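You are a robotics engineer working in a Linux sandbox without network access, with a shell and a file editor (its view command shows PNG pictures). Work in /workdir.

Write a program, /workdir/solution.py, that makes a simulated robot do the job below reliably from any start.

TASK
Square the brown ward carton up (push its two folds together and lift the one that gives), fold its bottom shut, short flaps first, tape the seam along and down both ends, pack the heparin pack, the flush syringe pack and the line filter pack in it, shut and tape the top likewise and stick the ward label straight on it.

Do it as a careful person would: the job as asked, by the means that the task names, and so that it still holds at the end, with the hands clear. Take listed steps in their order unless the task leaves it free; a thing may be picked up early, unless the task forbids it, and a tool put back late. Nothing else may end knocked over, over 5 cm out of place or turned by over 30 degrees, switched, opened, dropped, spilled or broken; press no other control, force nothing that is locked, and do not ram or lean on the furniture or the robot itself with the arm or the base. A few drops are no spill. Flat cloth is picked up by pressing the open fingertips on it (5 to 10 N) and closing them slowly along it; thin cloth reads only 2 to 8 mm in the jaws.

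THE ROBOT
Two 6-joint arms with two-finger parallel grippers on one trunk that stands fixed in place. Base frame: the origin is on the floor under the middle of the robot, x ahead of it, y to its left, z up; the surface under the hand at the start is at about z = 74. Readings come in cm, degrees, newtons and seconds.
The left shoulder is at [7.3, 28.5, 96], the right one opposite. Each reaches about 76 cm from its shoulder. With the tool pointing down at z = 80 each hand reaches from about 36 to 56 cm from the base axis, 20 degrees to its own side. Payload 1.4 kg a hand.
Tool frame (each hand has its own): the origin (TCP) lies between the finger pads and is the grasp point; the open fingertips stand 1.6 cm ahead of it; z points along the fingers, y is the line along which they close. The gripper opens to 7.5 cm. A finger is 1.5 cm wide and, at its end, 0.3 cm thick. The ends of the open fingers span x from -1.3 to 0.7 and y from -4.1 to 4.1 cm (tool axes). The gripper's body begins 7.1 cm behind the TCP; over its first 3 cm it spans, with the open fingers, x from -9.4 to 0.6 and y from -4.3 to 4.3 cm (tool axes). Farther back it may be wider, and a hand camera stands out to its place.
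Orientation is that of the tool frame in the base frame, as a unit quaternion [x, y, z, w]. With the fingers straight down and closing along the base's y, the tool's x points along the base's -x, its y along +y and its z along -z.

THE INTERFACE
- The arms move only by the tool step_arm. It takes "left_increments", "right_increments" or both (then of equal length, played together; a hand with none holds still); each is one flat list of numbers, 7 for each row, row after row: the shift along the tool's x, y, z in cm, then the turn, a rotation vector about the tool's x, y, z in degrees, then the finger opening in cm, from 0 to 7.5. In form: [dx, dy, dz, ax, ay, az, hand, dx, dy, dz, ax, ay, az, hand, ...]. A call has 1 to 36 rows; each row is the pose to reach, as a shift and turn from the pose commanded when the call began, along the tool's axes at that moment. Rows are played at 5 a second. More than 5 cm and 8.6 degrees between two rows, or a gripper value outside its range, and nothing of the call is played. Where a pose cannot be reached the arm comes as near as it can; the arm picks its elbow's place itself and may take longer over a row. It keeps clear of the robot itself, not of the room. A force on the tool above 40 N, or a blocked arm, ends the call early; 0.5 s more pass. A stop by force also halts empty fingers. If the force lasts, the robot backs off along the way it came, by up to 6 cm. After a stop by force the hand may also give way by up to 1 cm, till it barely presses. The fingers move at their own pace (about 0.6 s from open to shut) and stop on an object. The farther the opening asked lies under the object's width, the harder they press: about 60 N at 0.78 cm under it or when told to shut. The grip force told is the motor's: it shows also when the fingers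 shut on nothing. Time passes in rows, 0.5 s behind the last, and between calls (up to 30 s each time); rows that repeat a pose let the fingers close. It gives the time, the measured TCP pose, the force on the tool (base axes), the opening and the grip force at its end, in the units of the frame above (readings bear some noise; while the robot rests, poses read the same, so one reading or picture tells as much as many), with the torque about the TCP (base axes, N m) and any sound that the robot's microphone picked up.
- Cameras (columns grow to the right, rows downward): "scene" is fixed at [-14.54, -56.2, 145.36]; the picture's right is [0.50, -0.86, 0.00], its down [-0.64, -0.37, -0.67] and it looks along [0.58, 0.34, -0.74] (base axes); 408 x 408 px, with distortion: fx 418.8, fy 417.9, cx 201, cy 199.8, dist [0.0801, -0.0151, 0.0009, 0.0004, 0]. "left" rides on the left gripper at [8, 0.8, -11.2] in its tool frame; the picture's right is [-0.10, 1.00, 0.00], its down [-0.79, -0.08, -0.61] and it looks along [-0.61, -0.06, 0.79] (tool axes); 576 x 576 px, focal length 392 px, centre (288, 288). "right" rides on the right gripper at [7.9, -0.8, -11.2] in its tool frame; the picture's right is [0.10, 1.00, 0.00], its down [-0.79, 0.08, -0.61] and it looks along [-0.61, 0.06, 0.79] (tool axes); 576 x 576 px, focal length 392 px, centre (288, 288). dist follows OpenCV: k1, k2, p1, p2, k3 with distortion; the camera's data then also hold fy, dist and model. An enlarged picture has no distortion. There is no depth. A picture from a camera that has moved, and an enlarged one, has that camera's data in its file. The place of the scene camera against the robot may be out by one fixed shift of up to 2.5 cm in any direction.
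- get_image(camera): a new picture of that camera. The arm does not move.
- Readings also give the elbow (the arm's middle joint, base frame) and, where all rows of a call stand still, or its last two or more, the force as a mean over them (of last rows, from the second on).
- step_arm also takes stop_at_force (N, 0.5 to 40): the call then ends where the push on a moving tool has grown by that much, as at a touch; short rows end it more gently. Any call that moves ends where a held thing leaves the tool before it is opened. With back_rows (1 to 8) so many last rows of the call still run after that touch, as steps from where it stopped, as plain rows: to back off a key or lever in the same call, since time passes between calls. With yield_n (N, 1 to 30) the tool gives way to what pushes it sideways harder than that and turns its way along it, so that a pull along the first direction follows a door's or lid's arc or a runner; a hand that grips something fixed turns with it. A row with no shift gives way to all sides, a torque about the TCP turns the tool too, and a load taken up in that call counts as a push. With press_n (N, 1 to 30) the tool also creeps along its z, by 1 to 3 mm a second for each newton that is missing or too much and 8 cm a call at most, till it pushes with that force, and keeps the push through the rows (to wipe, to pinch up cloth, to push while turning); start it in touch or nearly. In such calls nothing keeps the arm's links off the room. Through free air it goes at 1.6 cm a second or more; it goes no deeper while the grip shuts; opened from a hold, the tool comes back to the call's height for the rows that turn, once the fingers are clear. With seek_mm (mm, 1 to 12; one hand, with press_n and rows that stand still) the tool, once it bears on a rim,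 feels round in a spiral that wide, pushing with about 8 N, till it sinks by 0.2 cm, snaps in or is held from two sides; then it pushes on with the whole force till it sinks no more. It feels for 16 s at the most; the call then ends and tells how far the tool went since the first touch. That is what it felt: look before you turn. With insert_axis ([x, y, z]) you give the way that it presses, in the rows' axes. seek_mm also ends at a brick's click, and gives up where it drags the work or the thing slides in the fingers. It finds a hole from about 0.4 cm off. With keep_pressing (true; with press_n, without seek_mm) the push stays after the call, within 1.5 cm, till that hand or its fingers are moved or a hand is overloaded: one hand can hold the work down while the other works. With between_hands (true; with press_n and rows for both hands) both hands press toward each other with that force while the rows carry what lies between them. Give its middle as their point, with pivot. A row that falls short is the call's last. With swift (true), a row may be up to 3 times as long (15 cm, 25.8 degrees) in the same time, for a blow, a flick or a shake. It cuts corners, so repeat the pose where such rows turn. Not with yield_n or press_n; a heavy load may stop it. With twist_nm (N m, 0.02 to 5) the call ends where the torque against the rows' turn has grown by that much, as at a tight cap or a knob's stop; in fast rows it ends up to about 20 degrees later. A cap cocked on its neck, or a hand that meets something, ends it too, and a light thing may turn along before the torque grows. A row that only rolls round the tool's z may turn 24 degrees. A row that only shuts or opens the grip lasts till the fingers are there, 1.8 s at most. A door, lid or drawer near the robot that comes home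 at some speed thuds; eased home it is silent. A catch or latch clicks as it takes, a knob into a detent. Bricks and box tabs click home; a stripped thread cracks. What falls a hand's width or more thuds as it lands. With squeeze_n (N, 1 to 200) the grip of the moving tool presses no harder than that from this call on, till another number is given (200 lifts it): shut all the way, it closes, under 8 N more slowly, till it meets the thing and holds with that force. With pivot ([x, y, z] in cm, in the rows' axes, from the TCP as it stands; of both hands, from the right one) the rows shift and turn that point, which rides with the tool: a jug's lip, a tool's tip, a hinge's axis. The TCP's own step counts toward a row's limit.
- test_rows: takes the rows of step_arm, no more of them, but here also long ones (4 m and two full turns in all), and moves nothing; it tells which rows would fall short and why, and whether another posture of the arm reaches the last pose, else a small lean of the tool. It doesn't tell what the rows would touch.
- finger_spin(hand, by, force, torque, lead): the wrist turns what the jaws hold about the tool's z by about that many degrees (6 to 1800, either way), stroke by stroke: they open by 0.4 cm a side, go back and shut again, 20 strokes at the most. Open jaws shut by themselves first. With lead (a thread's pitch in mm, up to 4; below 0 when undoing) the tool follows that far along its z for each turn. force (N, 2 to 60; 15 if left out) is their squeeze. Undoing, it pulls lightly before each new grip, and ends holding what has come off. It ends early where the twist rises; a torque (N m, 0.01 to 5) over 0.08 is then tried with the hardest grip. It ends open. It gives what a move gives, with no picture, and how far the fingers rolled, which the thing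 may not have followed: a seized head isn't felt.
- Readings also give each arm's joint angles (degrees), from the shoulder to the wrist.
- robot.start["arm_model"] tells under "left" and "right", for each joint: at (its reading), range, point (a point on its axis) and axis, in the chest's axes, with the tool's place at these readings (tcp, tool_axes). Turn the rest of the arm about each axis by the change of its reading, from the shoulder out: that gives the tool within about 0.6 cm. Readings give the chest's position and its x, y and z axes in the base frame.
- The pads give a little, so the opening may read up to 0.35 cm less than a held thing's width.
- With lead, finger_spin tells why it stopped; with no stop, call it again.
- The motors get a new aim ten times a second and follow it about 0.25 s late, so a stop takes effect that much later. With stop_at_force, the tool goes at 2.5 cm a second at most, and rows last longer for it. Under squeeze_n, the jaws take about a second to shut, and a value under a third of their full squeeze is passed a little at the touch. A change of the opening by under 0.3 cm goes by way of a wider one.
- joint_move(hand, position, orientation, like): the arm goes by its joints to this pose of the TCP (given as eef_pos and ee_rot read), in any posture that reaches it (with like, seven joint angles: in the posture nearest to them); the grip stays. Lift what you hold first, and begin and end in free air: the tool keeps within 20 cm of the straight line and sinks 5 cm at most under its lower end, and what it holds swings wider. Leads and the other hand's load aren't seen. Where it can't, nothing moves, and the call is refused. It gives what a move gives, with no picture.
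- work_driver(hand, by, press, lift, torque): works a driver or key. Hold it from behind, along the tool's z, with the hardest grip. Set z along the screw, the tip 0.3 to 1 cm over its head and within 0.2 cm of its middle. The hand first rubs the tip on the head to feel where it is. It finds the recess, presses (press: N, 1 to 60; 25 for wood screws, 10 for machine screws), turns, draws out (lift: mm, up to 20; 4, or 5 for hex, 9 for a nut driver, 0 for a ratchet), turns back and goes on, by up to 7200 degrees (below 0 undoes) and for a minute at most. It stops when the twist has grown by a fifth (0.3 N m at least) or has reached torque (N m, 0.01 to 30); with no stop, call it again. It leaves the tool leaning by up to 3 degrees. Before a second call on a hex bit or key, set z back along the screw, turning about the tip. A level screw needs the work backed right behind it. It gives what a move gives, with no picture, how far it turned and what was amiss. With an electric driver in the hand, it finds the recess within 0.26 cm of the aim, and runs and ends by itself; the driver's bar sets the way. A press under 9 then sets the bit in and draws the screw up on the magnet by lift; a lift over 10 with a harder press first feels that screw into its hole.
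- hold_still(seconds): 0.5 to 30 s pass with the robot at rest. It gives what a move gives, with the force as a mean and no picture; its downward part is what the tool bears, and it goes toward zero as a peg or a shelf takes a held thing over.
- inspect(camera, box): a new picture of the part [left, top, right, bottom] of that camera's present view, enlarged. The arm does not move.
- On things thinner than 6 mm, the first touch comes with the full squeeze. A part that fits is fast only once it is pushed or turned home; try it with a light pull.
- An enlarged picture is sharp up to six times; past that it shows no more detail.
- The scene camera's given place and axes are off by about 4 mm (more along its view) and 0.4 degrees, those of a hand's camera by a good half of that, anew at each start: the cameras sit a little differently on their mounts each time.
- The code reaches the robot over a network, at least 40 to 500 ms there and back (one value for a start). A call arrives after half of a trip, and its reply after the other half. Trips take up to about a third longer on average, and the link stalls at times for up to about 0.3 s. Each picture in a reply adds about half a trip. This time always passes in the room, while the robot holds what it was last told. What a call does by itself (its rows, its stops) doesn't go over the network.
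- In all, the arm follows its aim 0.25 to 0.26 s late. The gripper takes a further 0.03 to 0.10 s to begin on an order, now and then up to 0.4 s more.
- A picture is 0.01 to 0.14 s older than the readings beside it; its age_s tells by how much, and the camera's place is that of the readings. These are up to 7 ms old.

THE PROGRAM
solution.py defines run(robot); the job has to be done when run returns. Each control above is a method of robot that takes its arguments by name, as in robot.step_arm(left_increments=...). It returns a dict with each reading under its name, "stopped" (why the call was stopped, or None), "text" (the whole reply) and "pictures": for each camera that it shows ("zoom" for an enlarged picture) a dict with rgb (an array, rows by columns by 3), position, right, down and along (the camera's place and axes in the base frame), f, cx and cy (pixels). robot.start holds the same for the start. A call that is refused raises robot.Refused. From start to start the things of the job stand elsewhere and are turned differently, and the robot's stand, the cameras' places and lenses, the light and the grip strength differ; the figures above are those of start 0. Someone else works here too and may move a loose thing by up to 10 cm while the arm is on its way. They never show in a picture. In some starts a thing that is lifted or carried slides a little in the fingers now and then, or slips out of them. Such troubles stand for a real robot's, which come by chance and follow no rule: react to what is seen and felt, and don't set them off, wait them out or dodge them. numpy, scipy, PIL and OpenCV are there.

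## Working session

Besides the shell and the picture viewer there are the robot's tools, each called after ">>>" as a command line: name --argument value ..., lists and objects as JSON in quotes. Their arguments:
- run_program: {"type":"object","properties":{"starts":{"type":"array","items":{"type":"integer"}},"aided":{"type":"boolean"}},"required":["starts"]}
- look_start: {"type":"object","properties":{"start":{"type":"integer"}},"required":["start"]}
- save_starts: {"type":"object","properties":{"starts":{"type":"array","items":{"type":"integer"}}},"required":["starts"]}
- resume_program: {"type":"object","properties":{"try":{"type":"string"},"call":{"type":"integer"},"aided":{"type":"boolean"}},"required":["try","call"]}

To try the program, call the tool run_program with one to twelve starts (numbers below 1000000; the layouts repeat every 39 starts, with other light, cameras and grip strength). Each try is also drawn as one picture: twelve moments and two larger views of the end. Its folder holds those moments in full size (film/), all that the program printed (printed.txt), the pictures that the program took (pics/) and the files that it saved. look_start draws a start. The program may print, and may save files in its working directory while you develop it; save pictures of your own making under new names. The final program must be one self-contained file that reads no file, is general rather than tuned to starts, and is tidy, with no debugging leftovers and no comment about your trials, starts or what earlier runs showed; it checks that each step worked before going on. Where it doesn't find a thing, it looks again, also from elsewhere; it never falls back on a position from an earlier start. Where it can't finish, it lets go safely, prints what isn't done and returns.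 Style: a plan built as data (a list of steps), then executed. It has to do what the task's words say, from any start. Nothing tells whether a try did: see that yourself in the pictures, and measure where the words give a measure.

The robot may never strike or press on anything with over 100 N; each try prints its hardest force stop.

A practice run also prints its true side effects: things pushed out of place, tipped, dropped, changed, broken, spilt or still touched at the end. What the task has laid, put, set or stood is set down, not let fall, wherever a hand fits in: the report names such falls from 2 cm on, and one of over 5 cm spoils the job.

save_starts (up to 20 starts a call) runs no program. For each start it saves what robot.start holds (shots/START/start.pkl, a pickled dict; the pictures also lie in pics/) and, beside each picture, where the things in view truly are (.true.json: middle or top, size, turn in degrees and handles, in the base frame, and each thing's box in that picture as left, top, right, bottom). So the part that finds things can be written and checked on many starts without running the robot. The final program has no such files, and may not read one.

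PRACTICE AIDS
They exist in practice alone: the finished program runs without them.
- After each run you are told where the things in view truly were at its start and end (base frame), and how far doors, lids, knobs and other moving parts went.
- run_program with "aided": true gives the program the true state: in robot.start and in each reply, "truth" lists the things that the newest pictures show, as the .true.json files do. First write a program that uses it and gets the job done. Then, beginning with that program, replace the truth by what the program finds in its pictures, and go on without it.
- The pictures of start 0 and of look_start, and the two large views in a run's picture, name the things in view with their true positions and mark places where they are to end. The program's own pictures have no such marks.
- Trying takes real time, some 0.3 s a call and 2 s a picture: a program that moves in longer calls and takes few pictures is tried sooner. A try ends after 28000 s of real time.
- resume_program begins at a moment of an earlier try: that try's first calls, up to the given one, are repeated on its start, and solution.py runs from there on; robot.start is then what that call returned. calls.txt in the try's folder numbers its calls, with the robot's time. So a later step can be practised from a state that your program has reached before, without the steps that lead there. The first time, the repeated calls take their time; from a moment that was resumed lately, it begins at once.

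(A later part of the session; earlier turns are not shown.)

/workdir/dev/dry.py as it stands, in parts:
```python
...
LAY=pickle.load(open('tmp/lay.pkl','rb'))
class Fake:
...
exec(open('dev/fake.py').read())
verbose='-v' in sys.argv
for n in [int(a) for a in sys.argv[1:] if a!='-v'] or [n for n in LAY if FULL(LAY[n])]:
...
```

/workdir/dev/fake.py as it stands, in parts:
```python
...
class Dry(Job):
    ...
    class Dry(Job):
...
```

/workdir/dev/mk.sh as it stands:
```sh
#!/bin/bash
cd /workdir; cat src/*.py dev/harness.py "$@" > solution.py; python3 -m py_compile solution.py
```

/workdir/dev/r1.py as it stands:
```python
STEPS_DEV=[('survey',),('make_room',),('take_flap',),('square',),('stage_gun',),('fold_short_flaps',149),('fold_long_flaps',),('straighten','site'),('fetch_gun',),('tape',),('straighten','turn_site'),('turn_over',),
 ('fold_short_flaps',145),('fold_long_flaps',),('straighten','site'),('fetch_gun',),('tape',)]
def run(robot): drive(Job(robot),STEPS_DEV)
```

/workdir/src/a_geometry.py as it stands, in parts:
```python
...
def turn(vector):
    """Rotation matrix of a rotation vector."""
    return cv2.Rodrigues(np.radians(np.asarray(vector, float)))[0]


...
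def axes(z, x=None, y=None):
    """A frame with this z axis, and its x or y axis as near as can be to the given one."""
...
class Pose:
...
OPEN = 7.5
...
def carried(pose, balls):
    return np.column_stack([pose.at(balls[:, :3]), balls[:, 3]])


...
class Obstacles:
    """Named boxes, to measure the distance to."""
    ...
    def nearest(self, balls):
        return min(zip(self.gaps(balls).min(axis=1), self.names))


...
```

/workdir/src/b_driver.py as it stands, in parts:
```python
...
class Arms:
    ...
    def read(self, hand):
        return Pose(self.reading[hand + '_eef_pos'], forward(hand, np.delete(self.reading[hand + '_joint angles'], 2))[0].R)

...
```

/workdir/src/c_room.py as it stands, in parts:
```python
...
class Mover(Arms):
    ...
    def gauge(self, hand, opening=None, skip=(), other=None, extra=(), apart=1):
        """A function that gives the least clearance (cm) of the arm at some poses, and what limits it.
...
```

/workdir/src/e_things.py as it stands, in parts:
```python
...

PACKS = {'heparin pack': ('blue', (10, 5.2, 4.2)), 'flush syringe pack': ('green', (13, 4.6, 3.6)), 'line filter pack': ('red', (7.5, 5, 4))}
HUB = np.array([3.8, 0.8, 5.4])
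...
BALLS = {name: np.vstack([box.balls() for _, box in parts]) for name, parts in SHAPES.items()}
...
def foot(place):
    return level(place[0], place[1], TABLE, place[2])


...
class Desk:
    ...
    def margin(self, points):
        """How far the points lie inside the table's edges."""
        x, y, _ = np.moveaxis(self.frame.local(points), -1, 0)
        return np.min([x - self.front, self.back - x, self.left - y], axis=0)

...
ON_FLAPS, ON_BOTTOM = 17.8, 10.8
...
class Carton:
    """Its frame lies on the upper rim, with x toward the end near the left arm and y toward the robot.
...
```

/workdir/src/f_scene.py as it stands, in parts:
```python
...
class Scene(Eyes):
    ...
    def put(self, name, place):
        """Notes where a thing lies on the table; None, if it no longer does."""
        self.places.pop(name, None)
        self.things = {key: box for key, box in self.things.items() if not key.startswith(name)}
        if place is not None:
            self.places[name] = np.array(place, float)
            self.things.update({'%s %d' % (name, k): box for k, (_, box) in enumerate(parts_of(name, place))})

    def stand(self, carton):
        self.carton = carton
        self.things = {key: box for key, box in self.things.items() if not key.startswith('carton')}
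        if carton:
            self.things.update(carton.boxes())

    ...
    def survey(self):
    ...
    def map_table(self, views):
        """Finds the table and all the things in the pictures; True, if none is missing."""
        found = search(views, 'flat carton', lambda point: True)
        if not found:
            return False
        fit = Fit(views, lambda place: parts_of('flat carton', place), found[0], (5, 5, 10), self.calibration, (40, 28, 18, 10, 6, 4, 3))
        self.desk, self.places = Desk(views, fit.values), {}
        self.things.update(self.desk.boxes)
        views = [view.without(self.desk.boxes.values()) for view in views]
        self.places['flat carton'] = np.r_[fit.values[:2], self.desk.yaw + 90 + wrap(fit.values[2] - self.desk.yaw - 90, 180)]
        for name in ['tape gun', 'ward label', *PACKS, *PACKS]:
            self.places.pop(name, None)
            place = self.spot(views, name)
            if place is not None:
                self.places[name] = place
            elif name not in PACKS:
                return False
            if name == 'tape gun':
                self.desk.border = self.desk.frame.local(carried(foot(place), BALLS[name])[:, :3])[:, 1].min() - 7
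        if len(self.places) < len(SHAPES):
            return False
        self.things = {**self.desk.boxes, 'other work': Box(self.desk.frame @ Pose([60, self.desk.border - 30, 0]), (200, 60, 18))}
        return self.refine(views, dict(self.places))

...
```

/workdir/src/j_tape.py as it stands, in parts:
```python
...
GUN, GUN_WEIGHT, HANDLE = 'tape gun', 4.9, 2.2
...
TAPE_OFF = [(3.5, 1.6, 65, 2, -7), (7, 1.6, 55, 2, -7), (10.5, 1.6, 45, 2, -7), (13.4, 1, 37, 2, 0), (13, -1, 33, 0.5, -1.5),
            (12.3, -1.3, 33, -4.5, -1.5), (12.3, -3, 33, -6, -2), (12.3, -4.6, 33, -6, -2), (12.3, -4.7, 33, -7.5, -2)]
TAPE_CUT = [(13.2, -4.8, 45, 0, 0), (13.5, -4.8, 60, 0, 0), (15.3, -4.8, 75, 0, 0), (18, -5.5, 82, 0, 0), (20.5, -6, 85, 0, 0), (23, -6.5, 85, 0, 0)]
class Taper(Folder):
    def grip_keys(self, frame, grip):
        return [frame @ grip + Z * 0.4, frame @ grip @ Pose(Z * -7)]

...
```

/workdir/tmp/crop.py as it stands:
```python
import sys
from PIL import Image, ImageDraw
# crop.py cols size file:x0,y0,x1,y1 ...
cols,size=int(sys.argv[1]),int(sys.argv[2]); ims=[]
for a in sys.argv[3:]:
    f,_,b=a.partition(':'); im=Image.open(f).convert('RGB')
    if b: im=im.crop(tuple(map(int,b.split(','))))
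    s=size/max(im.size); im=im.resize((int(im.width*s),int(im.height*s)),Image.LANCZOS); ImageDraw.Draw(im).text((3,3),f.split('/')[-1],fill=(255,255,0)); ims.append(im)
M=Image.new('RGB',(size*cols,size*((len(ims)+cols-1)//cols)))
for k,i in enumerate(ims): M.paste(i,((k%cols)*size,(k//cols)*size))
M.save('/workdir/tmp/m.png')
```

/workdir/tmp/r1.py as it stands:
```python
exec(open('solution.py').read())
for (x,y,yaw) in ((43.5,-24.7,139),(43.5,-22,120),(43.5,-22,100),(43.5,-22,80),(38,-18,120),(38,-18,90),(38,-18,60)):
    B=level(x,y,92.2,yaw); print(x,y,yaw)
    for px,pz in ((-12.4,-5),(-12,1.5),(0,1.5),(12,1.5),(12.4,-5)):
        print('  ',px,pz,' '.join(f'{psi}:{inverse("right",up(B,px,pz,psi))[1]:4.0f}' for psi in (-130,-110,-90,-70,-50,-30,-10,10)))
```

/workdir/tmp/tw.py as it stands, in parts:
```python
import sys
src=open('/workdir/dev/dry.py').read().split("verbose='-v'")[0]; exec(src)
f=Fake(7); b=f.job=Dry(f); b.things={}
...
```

```bash
cd /workdir && python3 tmp/crop.py 3 400 $(ls runs/077_start22/pics/*left.png | tail -2 | head -1) $(ls runs/077_start22/pics/*right.png | tail -1) runs/077_start22/pics/*zoom.png
```

```text
(no output)
```

View /workdir/tmp/m.png

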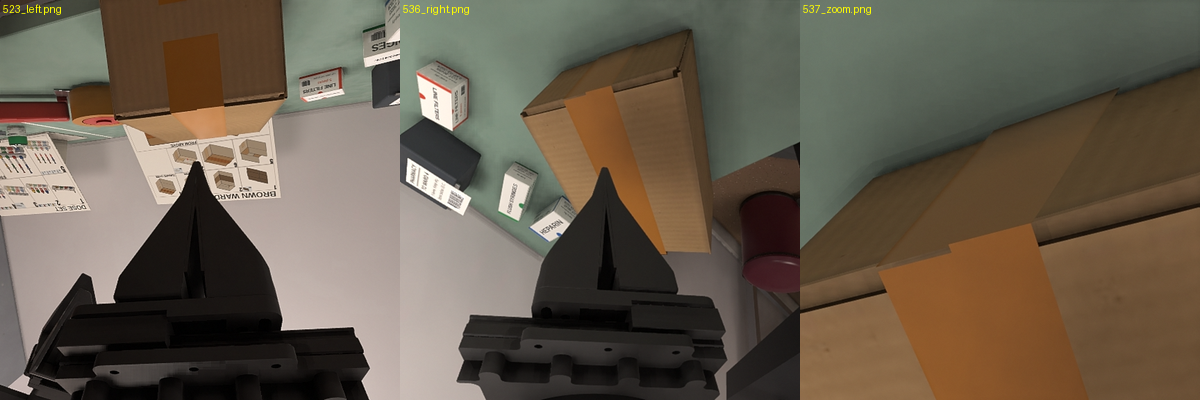

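```bash
cd /workdir && sed -i 's/(12.3, -4.7, 33, -7.5, -2)\]/(12.3, -4.7, 33, -7, -2)]/' src/j_tape.py && dev/mk.sh dev/r1.py && cat > tmp/t.py <<'E'
import sys
sys.argv=['x','99999']
src=open('/workdir/dev/dry.py').read().split("verbose=")[0]; exec(src)
def grips(name):
    h=PACKS[name][1][2]
    return [(abs(tau-12)*0.02+abs(sig)*0.025, Pose([2.1*s,0,h-1.1], turn(Z*90*(1-s))@turn(X*sig)@turn(Y*tau)@axes(-Z,x=X))) for s in (1,-1) for tau in (0,12,24,34) for sig in (-18,-9,0,9,18)]
f=Fake(2); j=f.job=Dry(f); j.truth=LAY[2]; j.survey(); print({k:v.round() for k,v in j.places.items()})
for n in list(PACKS)+['flat carton']: j.put(n,None)
j.put(GUN,(31,-49,10)); G=grips('heparin pack')
for site in ((44,-24.5,106),(38,-26,100),(35,-27,100)):
    j.stand(Carton([*site,0,0,0,0,0],ON_BOTTOM)); print(site); W=Obstacles(j.things); g=j.gauge('right',OPEN,('table','arm'))
    for y in range(2,-44,-3):
        row=[]
        for ax in (20,45,70,100):
            s=''
            for x in range(44,68,2):
                F=foot((x,y,ax))
                if j.desk.margin(F.p)<4 or W.nearest(carried(F,BALLS['heparin pack']))[0]<1: s+=' '; continue
                s+='#' if any(g(j.grip_keys(F,gr),1)[0]>1 for _,gr in G) else '.'
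            row.append(s)
        print('%4d'%y,'|'.join(row))
E
time python3 tmp/t.py
```

```text
{'flat carton': array([ 31., -26.,  45.]), 'tape gun': array([ 10., -52., -35.]), 'ward label': array([  70.,  -11., -135.]), 'heparin pack': array([49.,  8., 30.]), 'flush syringe pack': array([66., -4., 54.]), 'line filter pack': array([ 64., -24., -12.])}
(44, -24.5, 106)
   2 ##########..|########....|#####.....#.|##.#####....
  -1 ##########..|######......|###.........|..#######...
  -4 ##########. |###.........|........... |.....####.. 
  -7 #...###...  |.    ...... |     .....  |    .###.   
 -10      ...    |      ...   |     ....   |    ...#    
 -13       .     |      ..    |      ..    |     ..#.   
 -16       ..    |      ..    |      ..    |     ...#   
 -19        ..   |       ..   |       ..   |      ..##  
 -22 .      .... |.      .... |.      ...# |..    ....# 
 -25 .       ....|.       ....|..     ..###|..     ..###
 -28 ..      ....|..      ....|..      ..# |...    ..#  
 -31  .       .  |         .. |        ..  |       ..   
 -34             |        .   |       .    |            
 -37       .     |      ..    |            |            
 -40  ..##       |   ##.      |            |            
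 -43  ###        | ###.       | ##.        | ..         
(38, -26, 100)
   2 ##########..|##########..|###########.|########....
  -1 ##########..|###########.|##########..|#########...
  -4 ##########. |####........|.....####.. |#########.. 
  -7 #########.  |#.......... |.....###..  |########.   
 -10    .....    |   ......   |   .####.   |  .#####    
 -13    ....     |   .....    |   ..###    |  ..####.   
 -16     ....    |    ....    |   ..###    |  ..#####   
 -19     .....   |    .....   |   ..####   |   .######  
 -22     ....... |    ....### |    .###### |   ..###### 
 -25     ........|    .....###|    .#######|   ..#######
 -28      .......|     .######|    .###### |   ..#####  
 -31      .....  |     #####. |    .#####  |    .####   
 -34      ###    |     ###.   |    .###    |    .##     
 -37      ##     |    .##.    |    .##     |    .#      
 -40  ...#       |   ##.      |   ..       |            
 -43  ###        | ###.       | ###        | ..         
(35, -27, 100)
   2 ##########..|##########..|###########.|########....
  -1 ##########..|###########.|##########..|#########...
  -4 ##########. |##########..|.########.. |#########.. 
  -7 #########.  |##..####... |..######..  |########.   
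 -10 #####.#.    | ....###.   | ..#####.   |########    
 -13   .....     |  ...###    | .######    |.#######.   
 -16   .....#    |  ....##    |  ######    | .#######   
 -19   ......#   |  ...####   |  .######   | .########  
 -22    .....### |   ...##### |  .######## | .######### 
 -25    .....####|   ...######|  .#########|  .#########
 -28    ......###|   ..#######|   ######## |  .#######  
 -31    ......#  |   #######. |   #######  |  .######   
 -34     ####    |    #####   |   .####    |  ..###     
 -37     ###     |   .###.    |   ####     |   .##      
 -40  ..##       |  ###.      |  .##       |   #        
 -43  ###        | ###.       | ###        | ##         
real	0m18.592s
user	0m17.374s
sys	0m0.325s
```

```bash
cd /workdir; wc -l src/*.py dev/*; cat src/a_geometry.py src/b_driver.py
```

```text
   258 src/a_geometry.py
   179 src/b_driver.py
   155 src/c_room.py
   245 src/d_vision.py
   204 src/e_things.py
   164 src/f_scene.py
    95 src/g_slide.py
   228 src/h_square.py
   143 src/i_fold.py
   238 src/j_tape.py
    69 src/k_turn.py
    40 dev/dry.py
    60 dev/fake.py
    86 dev/harness.py
     2 dev/mk.sh
    24 dev/p1.py
     3 dev/r1.py
     5 dev/r2.py
     4 dev/resume.sh
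     6 dev/v3.py
    20 dev/v4.py
     7 dev/x1.py
  2235 total
import re
from contextlib import suppress
from copy import copy
from functools import lru_cache
from itertools import product

import cv2
import numpy as np
from scipy.linalg import block_diag
from scipy.spatial.distance import cdist

# ---------------------------------------------------------------- geometry (cm, degrees, newtons)

X, Y, Z = np.eye(3)
ZERO = np.zeros(3)
TABLE = 74.0


def unit(v):
    v = np.asarray(v, float)
    return v / np.linalg.norm(v)


def cross(a, b):
    return np.array([a[1] * b[2] - a[2] * b[1], a[2] * b[0] - a[0] * b[2], a[0] * b[1] - a[1] * b[0]])


def sin(deg):
    return np.sin(np.radians(deg))


def cos(deg):
    return np.cos(np.radians(deg))


def wrap(deg, period=360):
    return (deg + period / 2) % period - period / 2


def bearing(v):
    return np.degrees(np.arctan2(v[1], v[0]))


def heading(azimuth, elevation=0):
    return np.array([cos(azimuth) * cos(elevation), sin(azimuth) * cos(elevation), sin(elevation)])


def turn(vector):
    """Rotation matrix of a rotation vector."""
    return cv2.Rodrigues(np.radians(np.asarray(vector, float)))[0]


def turn_vector(R):
    return np.degrees(cv2.Rodrigues(np.ascontiguousarray(R))[0].ravel())


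def axes(z, x=None, y=None):
    """A frame with this z axis, and its x or y axis as near as can be to the given one."""
    z = unit(z)
    if x is None:
        x = cross(y, z)
    x = unit(x - z * np.dot(x, z))
    return np.column_stack([x, cross(z, x), z])


class Pose:
    def __init__(self, p=ZERO, R=np.eye(3)):
        self.p, self.R = np.array(p, float), np.array(R, float)

    def __matmul__(self, other):
        return Pose(self.at(other.p), self.R @ other.R)

    def __add__(self, shift):
        return Pose(self.p + shift, self.R)

    def __sub__(self, shift):
        return Pose(self.p - shift, self.R)

    def at(self, *points):
        """Local points in the outer frame."""
        return np.asarray(points[0] if len(points) == 1 else points, float) @ self.R.T + self.p

    def local(self, points):
        return (np.asarray(points, float) - self.p) @ self.R

    def inverse(self):
        return Pose(-self.p @ self.R, self.R.T)

    def turned(self, vector, about):
        R = turn(vector)
        return Pose(about + R @ (self.p - about), R @ self.R)

    def toward(self, other, share):
        return Pose(self.p + (other.p - self.p) * share, self.R @ turn(turn_vector(self.R.T @ other.R) * share))

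    def gap(self, other):
        return np.linalg.norm(other.p - self.p), np.linalg.norm(turn_vector(self.R.T @ other.R))

    @property
    def yaw(self):
        return bearing(self.R[:, 0])


def level(x, y, z, yaw):
    return Pose([x, y, z], turn(Z * yaw))


def placing(point, R, at):
    """The pose with axes R whose local point 'at' lies on the given point."""
    return Pose(point - R @ at, R)


# ---------------------------------------------------------------- the arms

SIDE = {'left': 1, 'right': -1}
OTHER = {'left': 'right', 'right': 'left'}
LIMITS = np.array([[-148, 173], [-88, 118], [2, 175], [-88, 88], [2, 178], [-118, 118]], float)
STIFFNESS = np.array([400, 400, 300, 14, 14, 10.0])
FLANGE = np.array([[0, 0, 1], [0, 1, 0], [-1, 0, 0]], float)
OPEN = 7.5
TIP = np.array([-0.3, 0, 1.6])


def shoulder(hand):
    return np.array([6, 30 * SIDE[hand], 96.0])


def forward(hand, q):
    """The tool's pose, and the places of shoulder, elbow and both wrist joints."""
    s = SIDE[hand]
    R = turn(Z * -s * q[0])
    joints = [shoulder(hand) + R @ [2, 0, 0]]
    for angle, link in ((q[1], [0, 0, 26.4]), (q[2] - 90, [24.5, 0, 6]), (q[3], [7.4, 0, 0])):
        R = R @ turn(Y * angle)
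        joints.append(joints[-1] + R @ link)
    R = R @ turn(Z * s * (q[4] - 90)) @ turn(X * -s * q[5])
    return Pose(joints[-1] + R @ [16.63, 0, -4.4], R @ FLANGE), joints


def inverse(hand, pose):
    """Joint angles for a pose, and how many degrees they keep from their ends (below 0: out of reach)."""
    s, upper, fore = SIDE[hand], 26.4, 25.22
    w = pose.at(-4.4, 0, -16.63) - shoulder(hand)
    azimuth = bearing(w)
    R = turn(Z * -azimuth) @ pose.R @ FLANGE.T
    yaw = np.degrees(np.arcsin(np.clip(R[1, 0], -1, 1)))
    pitch = (bearing([R[0, 0], -R[2, 0]]) + 90) % 360 - 90
    R = turn(Z * -yaw) @ turn(Y * -pitch) @ R
    out, up = np.hypot(w[0], w[1]) - 2 - 7.4 * cos(pitch), w[2] + 7.4 * sin(pitch)
    span = np.hypot(out, up)
    bend = np.degrees(np.arccos(np.clip((span ** 2 - upper ** 2 - fore ** 2) / (2 * upper * fore), -1, 1)))
    lean = bearing([up, out]) - bearing([upper + fore * cos(bend), fore * sin(bend)])
    q = np.array([-s * azimuth, lean, bend + 13.76, pitch - lean - bend + 76.24, 90 + s * yaw, -s * bearing(R[1:, 1])])
    return q, min((q - LIMITS[:, 0]).min(), (LIMITS[:, 1] - q).min(), 8 * (upper + fore - span))


def jacobian(hand, q):
    """Shift and turn of the tool for one degree of each joint."""
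    here = forward(hand, q)[0]
    moved = [forward(hand, q + step)[0] for step in np.eye(6) * 0.05]
    return np.array([np.r_[m.p - here.p, turn_vector(m.R @ here.R.T)] for m in moved]).T / 0.05


def pushing(hand, pose, force, at=TIP, twist=ZERO):
    """The pose to command so that the soft arm, standing at 'pose', pushes with this force at a point of the tool."""
    q = inverse(hand, pose)[0]
    torque = jacobian(hand, q).T @ np.r_[np.asarray(force) * 0.573, cross(pose.R @ at, force) * 0.01 + twist]
    return forward(hand, q + np.degrees(torque / STIFFNESS))[0]


@lru_cache(64)
def hand_balls(opening):
    """Balls (x, y, z, radius) in the tool frame that fill fingers, gripper and camera."""
    finger = [(-0.3, 0.15, 1.4, 0.2), (0.2, 0.3, 0, 0.4), (-1.2, 0.3, 0, 0.4), (0.1, 0.5, -2.7, 0.5), (-3, 0.6, -1.8, 0.6),
              (-5.2, 0.5, -3.2, 0.5), (-3, 1, -4, 1), (0, 0.6, -5.6, 0.6), (-8.8, 0.6, -6, 0.6), (-4.4, 1.1, -5.6, 1.2)]
    balls = [(x, s * (opening / 2 + y), z, r) for x, y, z, r in finger for s in (1, -1)]
    balls += [(x, y, -8.6, 1.6) for x in (-7.9, -4.4, -0.9) for y in (-2.8, 0, 2.8)]
    return np.array(balls + [(-4.4, 0, -12.5, 3.3), (2, 0, -11.8, 1.2), (5, 0, -11.8, 1.2), (8.6, 0, -12, 2.3)])


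def carried(pose, balls):
    return np.column_stack([pose.at(balls[:, :3]), balls[:, 3]])


def arm_balls(hand, pose, opening, q=None):
    """Balls in the base frame that fill the hand and the arm."""
    root, elbow, pitch, yaw = forward(hand, inverse(hand, pose)[0] if q is None else q)[1]
    links = [(*yaw, 3.9), (*pitch, 4)] + [(*(pitch + (elbow - pitch) * share), 3.5) for share in (0.25, 0.5, 0.75, 1)]
    links += [(*(root + (elbow - root) * share), 4.5) for share in (0.55, 0.78)]
    return np.vstack([carried(pose, hand_balls(opening)), links])


def between(one, other):
    return (cdist(one[:, :3], other[:, :3]) - one[:, None, 3] - other[None, :, 3]).min()


CUBE = np.array([[x, y, z] for x in (-0.5, 0.5) for y in (-0.5, 0.5) for z in (-0.5, 0.5)])


class Box:
    def __init__(self, pose, size):
        self.pose, self.size = pose, np.array(size, float)

    def corners(self):
        return self.pose.at(CUBE * self.size)

    def hides(self, eye, points):
        """Which of the points lie behind the box as seen from the eye."""
        start = self.pose.local(eye)
        ray = self.pose.local(points) - start + 1e-9
        one, two = (-self.size / 2 - start) / ray, (self.size / 2 - start) / ray
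        enters, leaves = np.minimum(one, two).max(axis=1), np.maximum(one, two).min(axis=1)
        return (enters < leaves) & (leaves > 0) & (enters < 1 - 0.6 / np.linalg.norm(ray, axis=1))

    def balls(self, step=3):
        """Balls that roughly fill the box."""
        radius = min(self.size.min(), step) / 2
        ticks = [np.linspace(radius - side / 2, side / 2 - radius, 1 + int(np.ceil((side - 2 * radius) / step))) for side in self.size]
        return carried(self.pose, np.array([(*point, radius) for point in product(*ticks)]))


class Drum(Box):
    """A cylinder about the z axis."""
    RING = np.array([[cos(a) / 2, sin(a) / 2, z] for a in range(0, 360, 15) for z in (-0.5, 0.5)])

    def corners(self):
        return self.pose.at(self.RING * self.size)

    def balls(self, step=3):
        radius = min(self.size.min(), step) / 2
        return carried(self.pose, np.insert(self.RING[::3] * (self.size - 2 * radius), 3, radius, axis=1))


class Obstacles:
    """Named boxes, to measure the distance to."""

    def __init__(self, boxes, skip=()):
        self.names = [name for name in boxes if not any(word in name for word in skip)]
        self.R = np.array([boxes[name].pose.R for name in self.names])
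        self.p = np.array([boxes[name].pose.p for name in self.names])[:, None]
        self.half = np.array([boxes[name].size / 2 for name in self.names])[:, None]
        self.round = np.array([type(boxes[name]) is Drum for name in self.names])

    def gaps(self, balls):
        """The distance from each box to each ball."""
        local = np.abs((balls[:, :3] - self.p) @ self.R)
        local[self.round, :, :2] = np.linalg.norm(local[self.round, :, :2], axis=2, keepdims=True) * [1, 0]
        beyond = local - self.half
        return np.linalg.norm(np.maximum(beyond, 0), axis=2) + np.minimum(beyond.max(axis=2), 0) - balls[:, 3]

    def nearest(self, balls):
        return min(zip(self.gaps(balls).min(axis=1), self.names))


TRUNK = {'crossbar': Box(Pose([4.25, 0, 81.7]), (26.5, 88, 8.5)),
         'mast': Box(Pose([-3, 0, 120]), (10, 10, 80)),
         'left base': Box(Pose([6, 30, 91]), (12, 12, 16)),
         'right base': Box(Pose([6, -30, 91]), (12, 12, 16))}


# ---------------------------------------------------------------- moving the arms

class Trouble(Exception):
    """A step did not go as planned."""


class Slip(Trouble):
    """What was between the fingers has left them."""


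def insist(move, *arguments, **options):
    """Repeats a move that was stopped only because what the fingers touched gave way."""
    for _ in range(3):
        with suppress(Slip):
            return move(*arguments, **options)
    return move(*arguments, **options)


class Calibration:
    """How far each arm truly stands from its readings: six joints, the camera's mount (turn, shift) and the arm's foot."""
    PART = {'left': slice(0, 15), 'right': slice(15, 30)}
    AT_FIRST = np.tile([1.5, 1, 1, 2.5, 2.5, 2.5] + [0.3] * 3 + [0.25] * 3 + [0.3] * 3, 2)
    DRIFT = np.tile([0.06] * 3 + [0.15] * 3 + [0] * 6 + [0.04] * 3, 2)
    EACH_VIEW = np.array([0.35] * 3 + [0.15] * 3)

    def __init__(self):
        self.offset, self.doubt = np.zeros(30), np.diag(self.AT_FIRST ** 2)

    def true(self, hand, pose, sign=1):
        """The true pose for one that is read; with sign -1, the other way round."""
        offset, q = sign * self.offset[self.PART[hand]], inverse(hand, pose)[0]
        read, true = forward(hand, q)[0], forward(hand, q + offset[:6])[0]
        return Pose(pose.p + true.p - read.p + offset[12:], true.R @ read.R.T @ pose.R)

    def mount(self, hand, given):
        offset = self.offset[self.PART[hand]]
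        return Pose(given.p + offset[9:12], turn(offset[6:9]) @ given.R)

    def slopes(self, hand, tool, camera):
        """How each offset turns a camera about the tool's point, and shifts it."""
        lever = np.radians([cross(axis, tool.p - camera.p) for axis in tool.R.T]).T
        none, slopes = np.zeros((3, 3)), np.zeros((6, 30))
        slopes[:, self.PART[hand]] = np.hstack([np.roll(jacobian(hand, inverse(hand, tool)[0]), 3, axis=0),
                                                np.block([[tool.R, none, none], [lever, tool.R, np.eye(3)]])])
        return slopes


class Arms:
    """Plays paths of (pose, opening) on the robot and keeps track of what was commanded. All poses are true ones."""

    def __init__(self, robot):
        self.robot, self.reading, self.calibration = robot, robot.start, Calibration()
        self.sent = {hand: self.read(hand) for hand in SIDE}
        self.command, self.lag = dict(self.sent), {hand: Pose() for hand in SIDE}
        self.opening = {hand: min(OPEN, self.width(hand) + 0.1) for hand in SIDE}

    def read(self, hand):
        return Pose(self.reading[hand + '_eef_pos'], forward(hand, np.delete(self.reading[hand + '_joint angles'], 2))[0].R)

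    def pose(self, hand):
        return self.calibration.true(hand, self.read(hand))

    def width(self, hand):
        return self.reading[hand + '_gripper_width']

    def call(self, name, **arguments):
        reply = getattr(self.robot, name)(**arguments)
        if 'left_eef_pos' in reply:
            self.reading = reply
        return reply

    def for_motors(self, hand, pose):
        lag = self.lag[hand]
        pose = self.calibration.true(hand, Pose(pose.p + lag.p, lag.R @ pose.R), -1)
        q, margin = inverse(hand, pose)
        if margin < -12:
            raise Trouble('the %s hand does not reach that far' % hand)
        return pose if margin > 1 else forward(hand, np.clip(q, LIMITS[:, 0] + 1, LIMITS[:, 1] - 1))[0]

    def take_stock(self, hand):
        """Works out anew which true pose the motors have been sent to."""
        pose, lag = self.calibration.true(hand, self.sent[hand]), self.lag[hand]
        self.command[hand] = Pose(pose.p - lag.p, lag.R.T @ pose.R)

    def rows(self, paths):
        """The paths for the motors, at equal length and in steps that one row can take; short ones where the arms are close."""
        rows, last = {hand: [] for hand in paths}, dict(self.sent)
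        for k in range(max(map(len, paths.values()))):
            step = {hand: path[min(k, len(path) - 1)] for hand, path in paths.items()}
            ahead = {**last, **{hand: self.for_motors(hand, pose) for hand, (pose, _) in step.items()}}
            close = between(*(arm_balls(hand, ahead[hand], OPEN) for hand in SIDE)) < 8
            count = 1 + int(max((np.array(last[hand].gap(ahead[hand])) / ((1.6, 5.2) if close else (4.7, 8.2))).max() for hand in step))
            for hand, (_, opening) in step.items():
                rows[hand] += [(last[hand].toward(ahead[hand], (n + 1) / count), opening) for n in range(count)]
            last = ahead
        return rows

    def increments(self, hand, rows):
        sent = self.sent[hand]
        return [round(float(number), 4) for pose, opening in rows for number in (*sent.local(pose.p), *turn_vector(sent.R.T @ pose.R), opening)]

    def play(self, paths, **options):
        """Plays one path for each named hand, together. Returns what was said of it."""
        rows, text = self.rows(paths), ''
        for first in range(0, max(map(len, rows.values())), 36):
            parts = {hand: path[first:first + 36] for hand, path in rows.items()}
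            reply = self.call('step_arm', **options, **{hand + '_increments': self.increments(hand, part) for hand, part in parts.items()})
            text += reply['text']
            short = [line for line in reply['text'].splitlines() if 'out of reach' in line]
            for hand, part in parts.items():
                self.sent[hand], self.opening[hand] = part[-1]
                if reply['stopped'] or any(line.startswith(hand) for line in short):
                    self.sent[hand], self.lag[hand] = self.read(hand), Pose()
                self.take_stock(hand)
            if reply['stopped'] or short:
                raise (Slip if 'left the tool' in reply['text'] else Trouble)(reply['stopped'] or short[0])
        self.command.update({hand: path[-1][0] for hand, path in paths.items()})
        return text

    def line(self, hand, *goals, opening=None, speed=3.0, spin=7.0, rows=1):
        """A path of straight pieces from the commanded pose through the goals."""
        path, start = [], self.command[hand]
        opening = self.opening[hand] if opening is None else opening
        for goal in goals:
            length, angle = start.gap(goal)
            count = int(np.ceil(max(rows, length / speed, angle / spin)))
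            path += [(start.toward(goal, (k + 1) / count), opening) for k in range(count)]
            start = goal
        return path

    def swing(self, hand, *goals, opening=None):
        """A path through the goals along which the joints turn evenly."""
        path, start = [], self.command[hand]
        opening = self.opening[hand] if opening is None else opening
        for goal in goals:
            q0, q1 = inverse(hand, start)[0], inverse(hand, goal)[0]
            count = 1
            while True:
                poses = [start] + [forward(hand, q0 + (q1 - q0) * k / count)[0] for k in range(1, count)] + [goal]
                worst = max(max(a.gap(b)[0] / 4.2, a.gap(b)[1] / 7.8) for a, b in zip(poses, poses[1:]))
                if worst <= 1:
                    break
                if count > 150:
                    raise Trouble('no smooth way for the %s hand' % hand)
                count = int(np.ceil(count * worst))
            path += [(pose, opening) for pose in poses[1:]]
            start = goal
        return path

    def move(self, hand, *goals, opening=None, speed=3.0, spin=7.0, rows=1, **options):
        return self.play({hand: self.line(hand, *goals, opening=opening, speed=speed, spin=spin, rows=rows)}, **options)

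    def grip(self, hand, opening, squeeze=200):
        self.play({hand: [(self.command[hand], opening)] * 4}, squeeze_n=squeeze)
        return self.width(hand)

    def settle(self, *hands, within=0.15, tries=2):
        """Takes out what the soft joints lag behind the command."""
        for _ in range(tries):
            if all(max(np.array(self.pose(hand).gap(self.command[hand])) / (1, 10)) < within for hand in hands):
                break
            for hand in hands:
                now, goal, lag = self.pose(hand), self.command[hand], self.lag[hand]
                self.lag[hand] = Pose(lag.p + goal.p - now.p, goal.R @ now.R.T @ lag.R)
            self.play({hand: self.line(hand, self.command[hand]) for hand in hands})

    def touch(self, hand, pose, way, at=TIP):
        """Feels along the way for a surface that is expected at this pose. Returns how much farther on it lies."""
        before = (self.pose(hand).at(at) - pose.at(at)) @ way
        for depth in np.arange(0.2, 2.7, 0.4):
            self.move(hand, pose + way * depth, speed=0.5)
            reached = (self.pose(hand).at(at) - pose.at(at)) @ way
            print('   touch', round(depth, 1), round(reached, 2), end='')  #dev
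            if reached < depth - 0.45 and reached < before + 0.15:
                return reached
            before = reached
        raise Trouble('the %s hand felt nothing where it should have touched' % hand)
```

```bash
cd /workdir; cat src/c_room.py
```

```text
# ---------------------------------------------------------------- keeping clear of things

def pointing(azimuth, pitch, roll=0):
    """Tool axes for fingers that point this far below the horizon; without roll the camera hangs under them."""
    return axes(heading(azimuth, -pitch), x=heading(azimuth, -pitch - 90)) @ turn(Z * roll)


def radial(hand, point):
    return bearing(point - shoulder(hand))


def post(hand, azimuth, reach, height, pitch, roll=0):
    return Pose(shoulder(hand) * [1, 1, 0] + heading(azimuth) * reach + Z * height, pointing(azimuth, pitch, roll))


def postures(hand, point, swings, pitches, rolls=(0,), pitch=None):
    """Tool axes for work at a point, each with a cost for how far it is from the plainest."""
    pitch = np.mean(pitches) if pitch is None else pitch
    return [(abs(a) * 0.008 + abs(p - pitch) * 0.015 + abs(r) * 0.004, pointing(radial(hand, point) + a, p, r))
            for a, p, r in product(swings, pitches, rolls)]


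REST = {'left': post('left', -38, 20, 98, 96), 'right': post('right', -60, 20, 98, 96)}
EMPTY = np.zeros((0, 4))


class Mover(Arms):
    """Chooses postures and ways that keep clear of the boxes in self.things."""

    def __init__(self, robot):
        super().__init__(robot)
        self.things, self.load = {}, {hand: EMPTY for hand in SIDE}

    def balls(self, hand, pose=None, opening=None, q=None):
        pose, opening = pose or self.command[hand], self.opening[hand] if opening is None else opening
        return np.vstack([arm_balls(hand, pose, opening, q), carried(pose, self.load[hand])])

    def gauge(self, hand, opening=None, skip=(), other=None, extra=(), apart=1):
        """A function that gives the least clearance (cm) of the arm at some poses, and what limits it.

        Five degrees to a joint's end count as 1 cm, and so do 2.5 cm to the other arm beyond what they are to keep apart."""
        obstacles = Obstacles({**TRUNK, **self.things, **dict(extra), 'table': Box(Pose(Z * (TABLE - 10)), (400, 400, 20))}, skip)
        other = self.balls(OTHER[hand]) if other is None else other

        def room(poses, floor=-99):
            angles, least = [], (99, '')
            for pose in poses:
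                q, margin = inverse(hand, pose)
                angles.append(q)
                least = min(least, (margin / 5, 'reach'))
                if least[0] <= floor:
                    return least
            for pose, q in zip(poses, angles):
                balls = self.balls(hand, pose, opening, q)
                least = min(least, obstacles.nearest(balls), (99 if 'arm' in skip else (between(balls, other) - apart) / 2.5, 'arm'))
                if least[0] <= floor:
                    break
            return least
        return room

    def best(self, hand, choices, poses, enough=2.5, **options):
        """Of (cost, choice) pairs the one whose poses have the most room for their cost: (score, choice, room, limit)."""
        best, gauge = (-99, None, -99, 'reach'), self.gauge(hand, **options)
        for cost, choice in sorted(choices, key=lambda pair: pair[0]):
            if enough - cost <= best[0]:
                break
            room, limit = gauge(poses(choice), best[0] + cost)
            score = min(room, enough, 4 * room - 1.5) - cost
            if score > best[0]:
                best = score, choice, room, limit
        return best

    def too_close(self, hand, poses, opening):
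        """Asks the robot about poses near the other arm. If it refuses them, returns the gap that they leave."""
        opening, other = self.opening[hand] if opening is None else opening, self.balls(OTHER[hand])
        gaps = [between(arm_balls(hand, pose, opening), other) for pose in poses]
        rows = [(self.for_motors(hand, pose), opening) for pose, gap in zip(poses, gaps) if gap < 9]
        if rows and 'other arm' in self.call('test_rows', **{hand + '_increments': self.increments(hand, rows[::1 + len(rows) // 36])})['text']:
            return max(min(gaps), 0.1)
        return None

    def choose(self, hand, choices, poses, **options):
        apart = 1
        for _ in range(6):
            _, choice, room, limit = self.best(hand, choices, poses, apart=apart, **options)
            if room < 0.1:
                break
            refused = 'other' not in options and 'arm' not in options.get('skip', ()) and self.too_close(hand, poses(choice), options.get('opening'))
            if not refused:
                return choice
            apart = refused + 0.5
        raise Trouble('no room for the %s hand (%s)' % (hand, limit))

    def route(self, hand, goal, opening=None, skip=()):
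        """A path to the goal that keeps clear of everything."""
        start, opening = self.command[hand], self.opening[hand] if opening is None else opening
        gauge = self.gauge(hand, opening, skip)
        ends = [(pose.p, gauge([pose])[0] - 0.3) for pose in (start, goal)]
        want = np.clip(min(room for _, room in ends), 1.2, 2.5)

        def clearance(poses, floor):
            """Near its ends a way may be as tight as they are."""
            least = 99
            for pose in poses:
                room = gauge([pose])[0]
                if room < min(there + 0.2 * max(0, np.linalg.norm(pose.p - end) - 2) for end, there in ends):
                    least = min(least, room)
                if least <= floor:
                    break
            return least

        def raised(pose, up, back):
            return pose + (Z * up - pose.R[:, 2] * back)

        lifts = [(0, 0), (5, 0), (0, 6), (6, 6), (12, 0), (12, 8), (20, 6)]
        ways = [(sum(a) + sum(b), [raised(p, *lift) for p, lift in ((start, a), (goal, b)) if any(lift)]) for a in lifts for b in lifts]
        ways = [way for _, way in sorted(ways, key=lambda pair: pair[0])]
        middle = (inverse(hand, start)[0] + inverse(hand, goal)[0]) / 2
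        spread = np.random.default_rng(0).normal(size=(150, 6)) * [20, 25, 25, 25, 20, 30]
        for k, q in enumerate(np.clip(middle + spread, LIMITS[:, 0] + 15, LIMITS[:, 1] - 15)):
            way = ways[k % 25]
            ways.append(way[:1] + [forward(hand, q)[0]] + way[1:])
        best, score = None, 0.3
        for way in ways:
            if clearance(way, score) <= score:
                continue
            try:
                path = self.swing(hand, *way, goal, opening=opening)
            except Trouble:
                continue
            room = clearance([pose for pose, _ in path], score)
            if room > score and not self.too_close(hand, [pose for pose, _ in path], opening):
                best, score = path, room
            if score >= want:
                break
        if best is None:
            raise Trouble('no free way for the %s hand (%s)' % (hand, gauge([start, goal])[1]))
        return [(start, opening)] * (5 if opening < self.opening[hand] - 1 else 0) + best

    def travel(self, hand, goal, opening=None, skip=()):
        self.lag[hand] = Pose()
        self.take_stock(hand)
        if max(self.command[hand].gap(goal)) < 0.5 and opening in (None, self.opening[hand]):
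            return
        self.play({hand: self.route(hand, goal, opening, skip)})

    def arrive(self, hand, goal, opening=None, skip=()):
        self.travel(hand, goal, opening, skip)
        self.settle(hand)

    def rest(self, *hands):
        for hand in hands:
            self.travel(hand, REST[hand])
```

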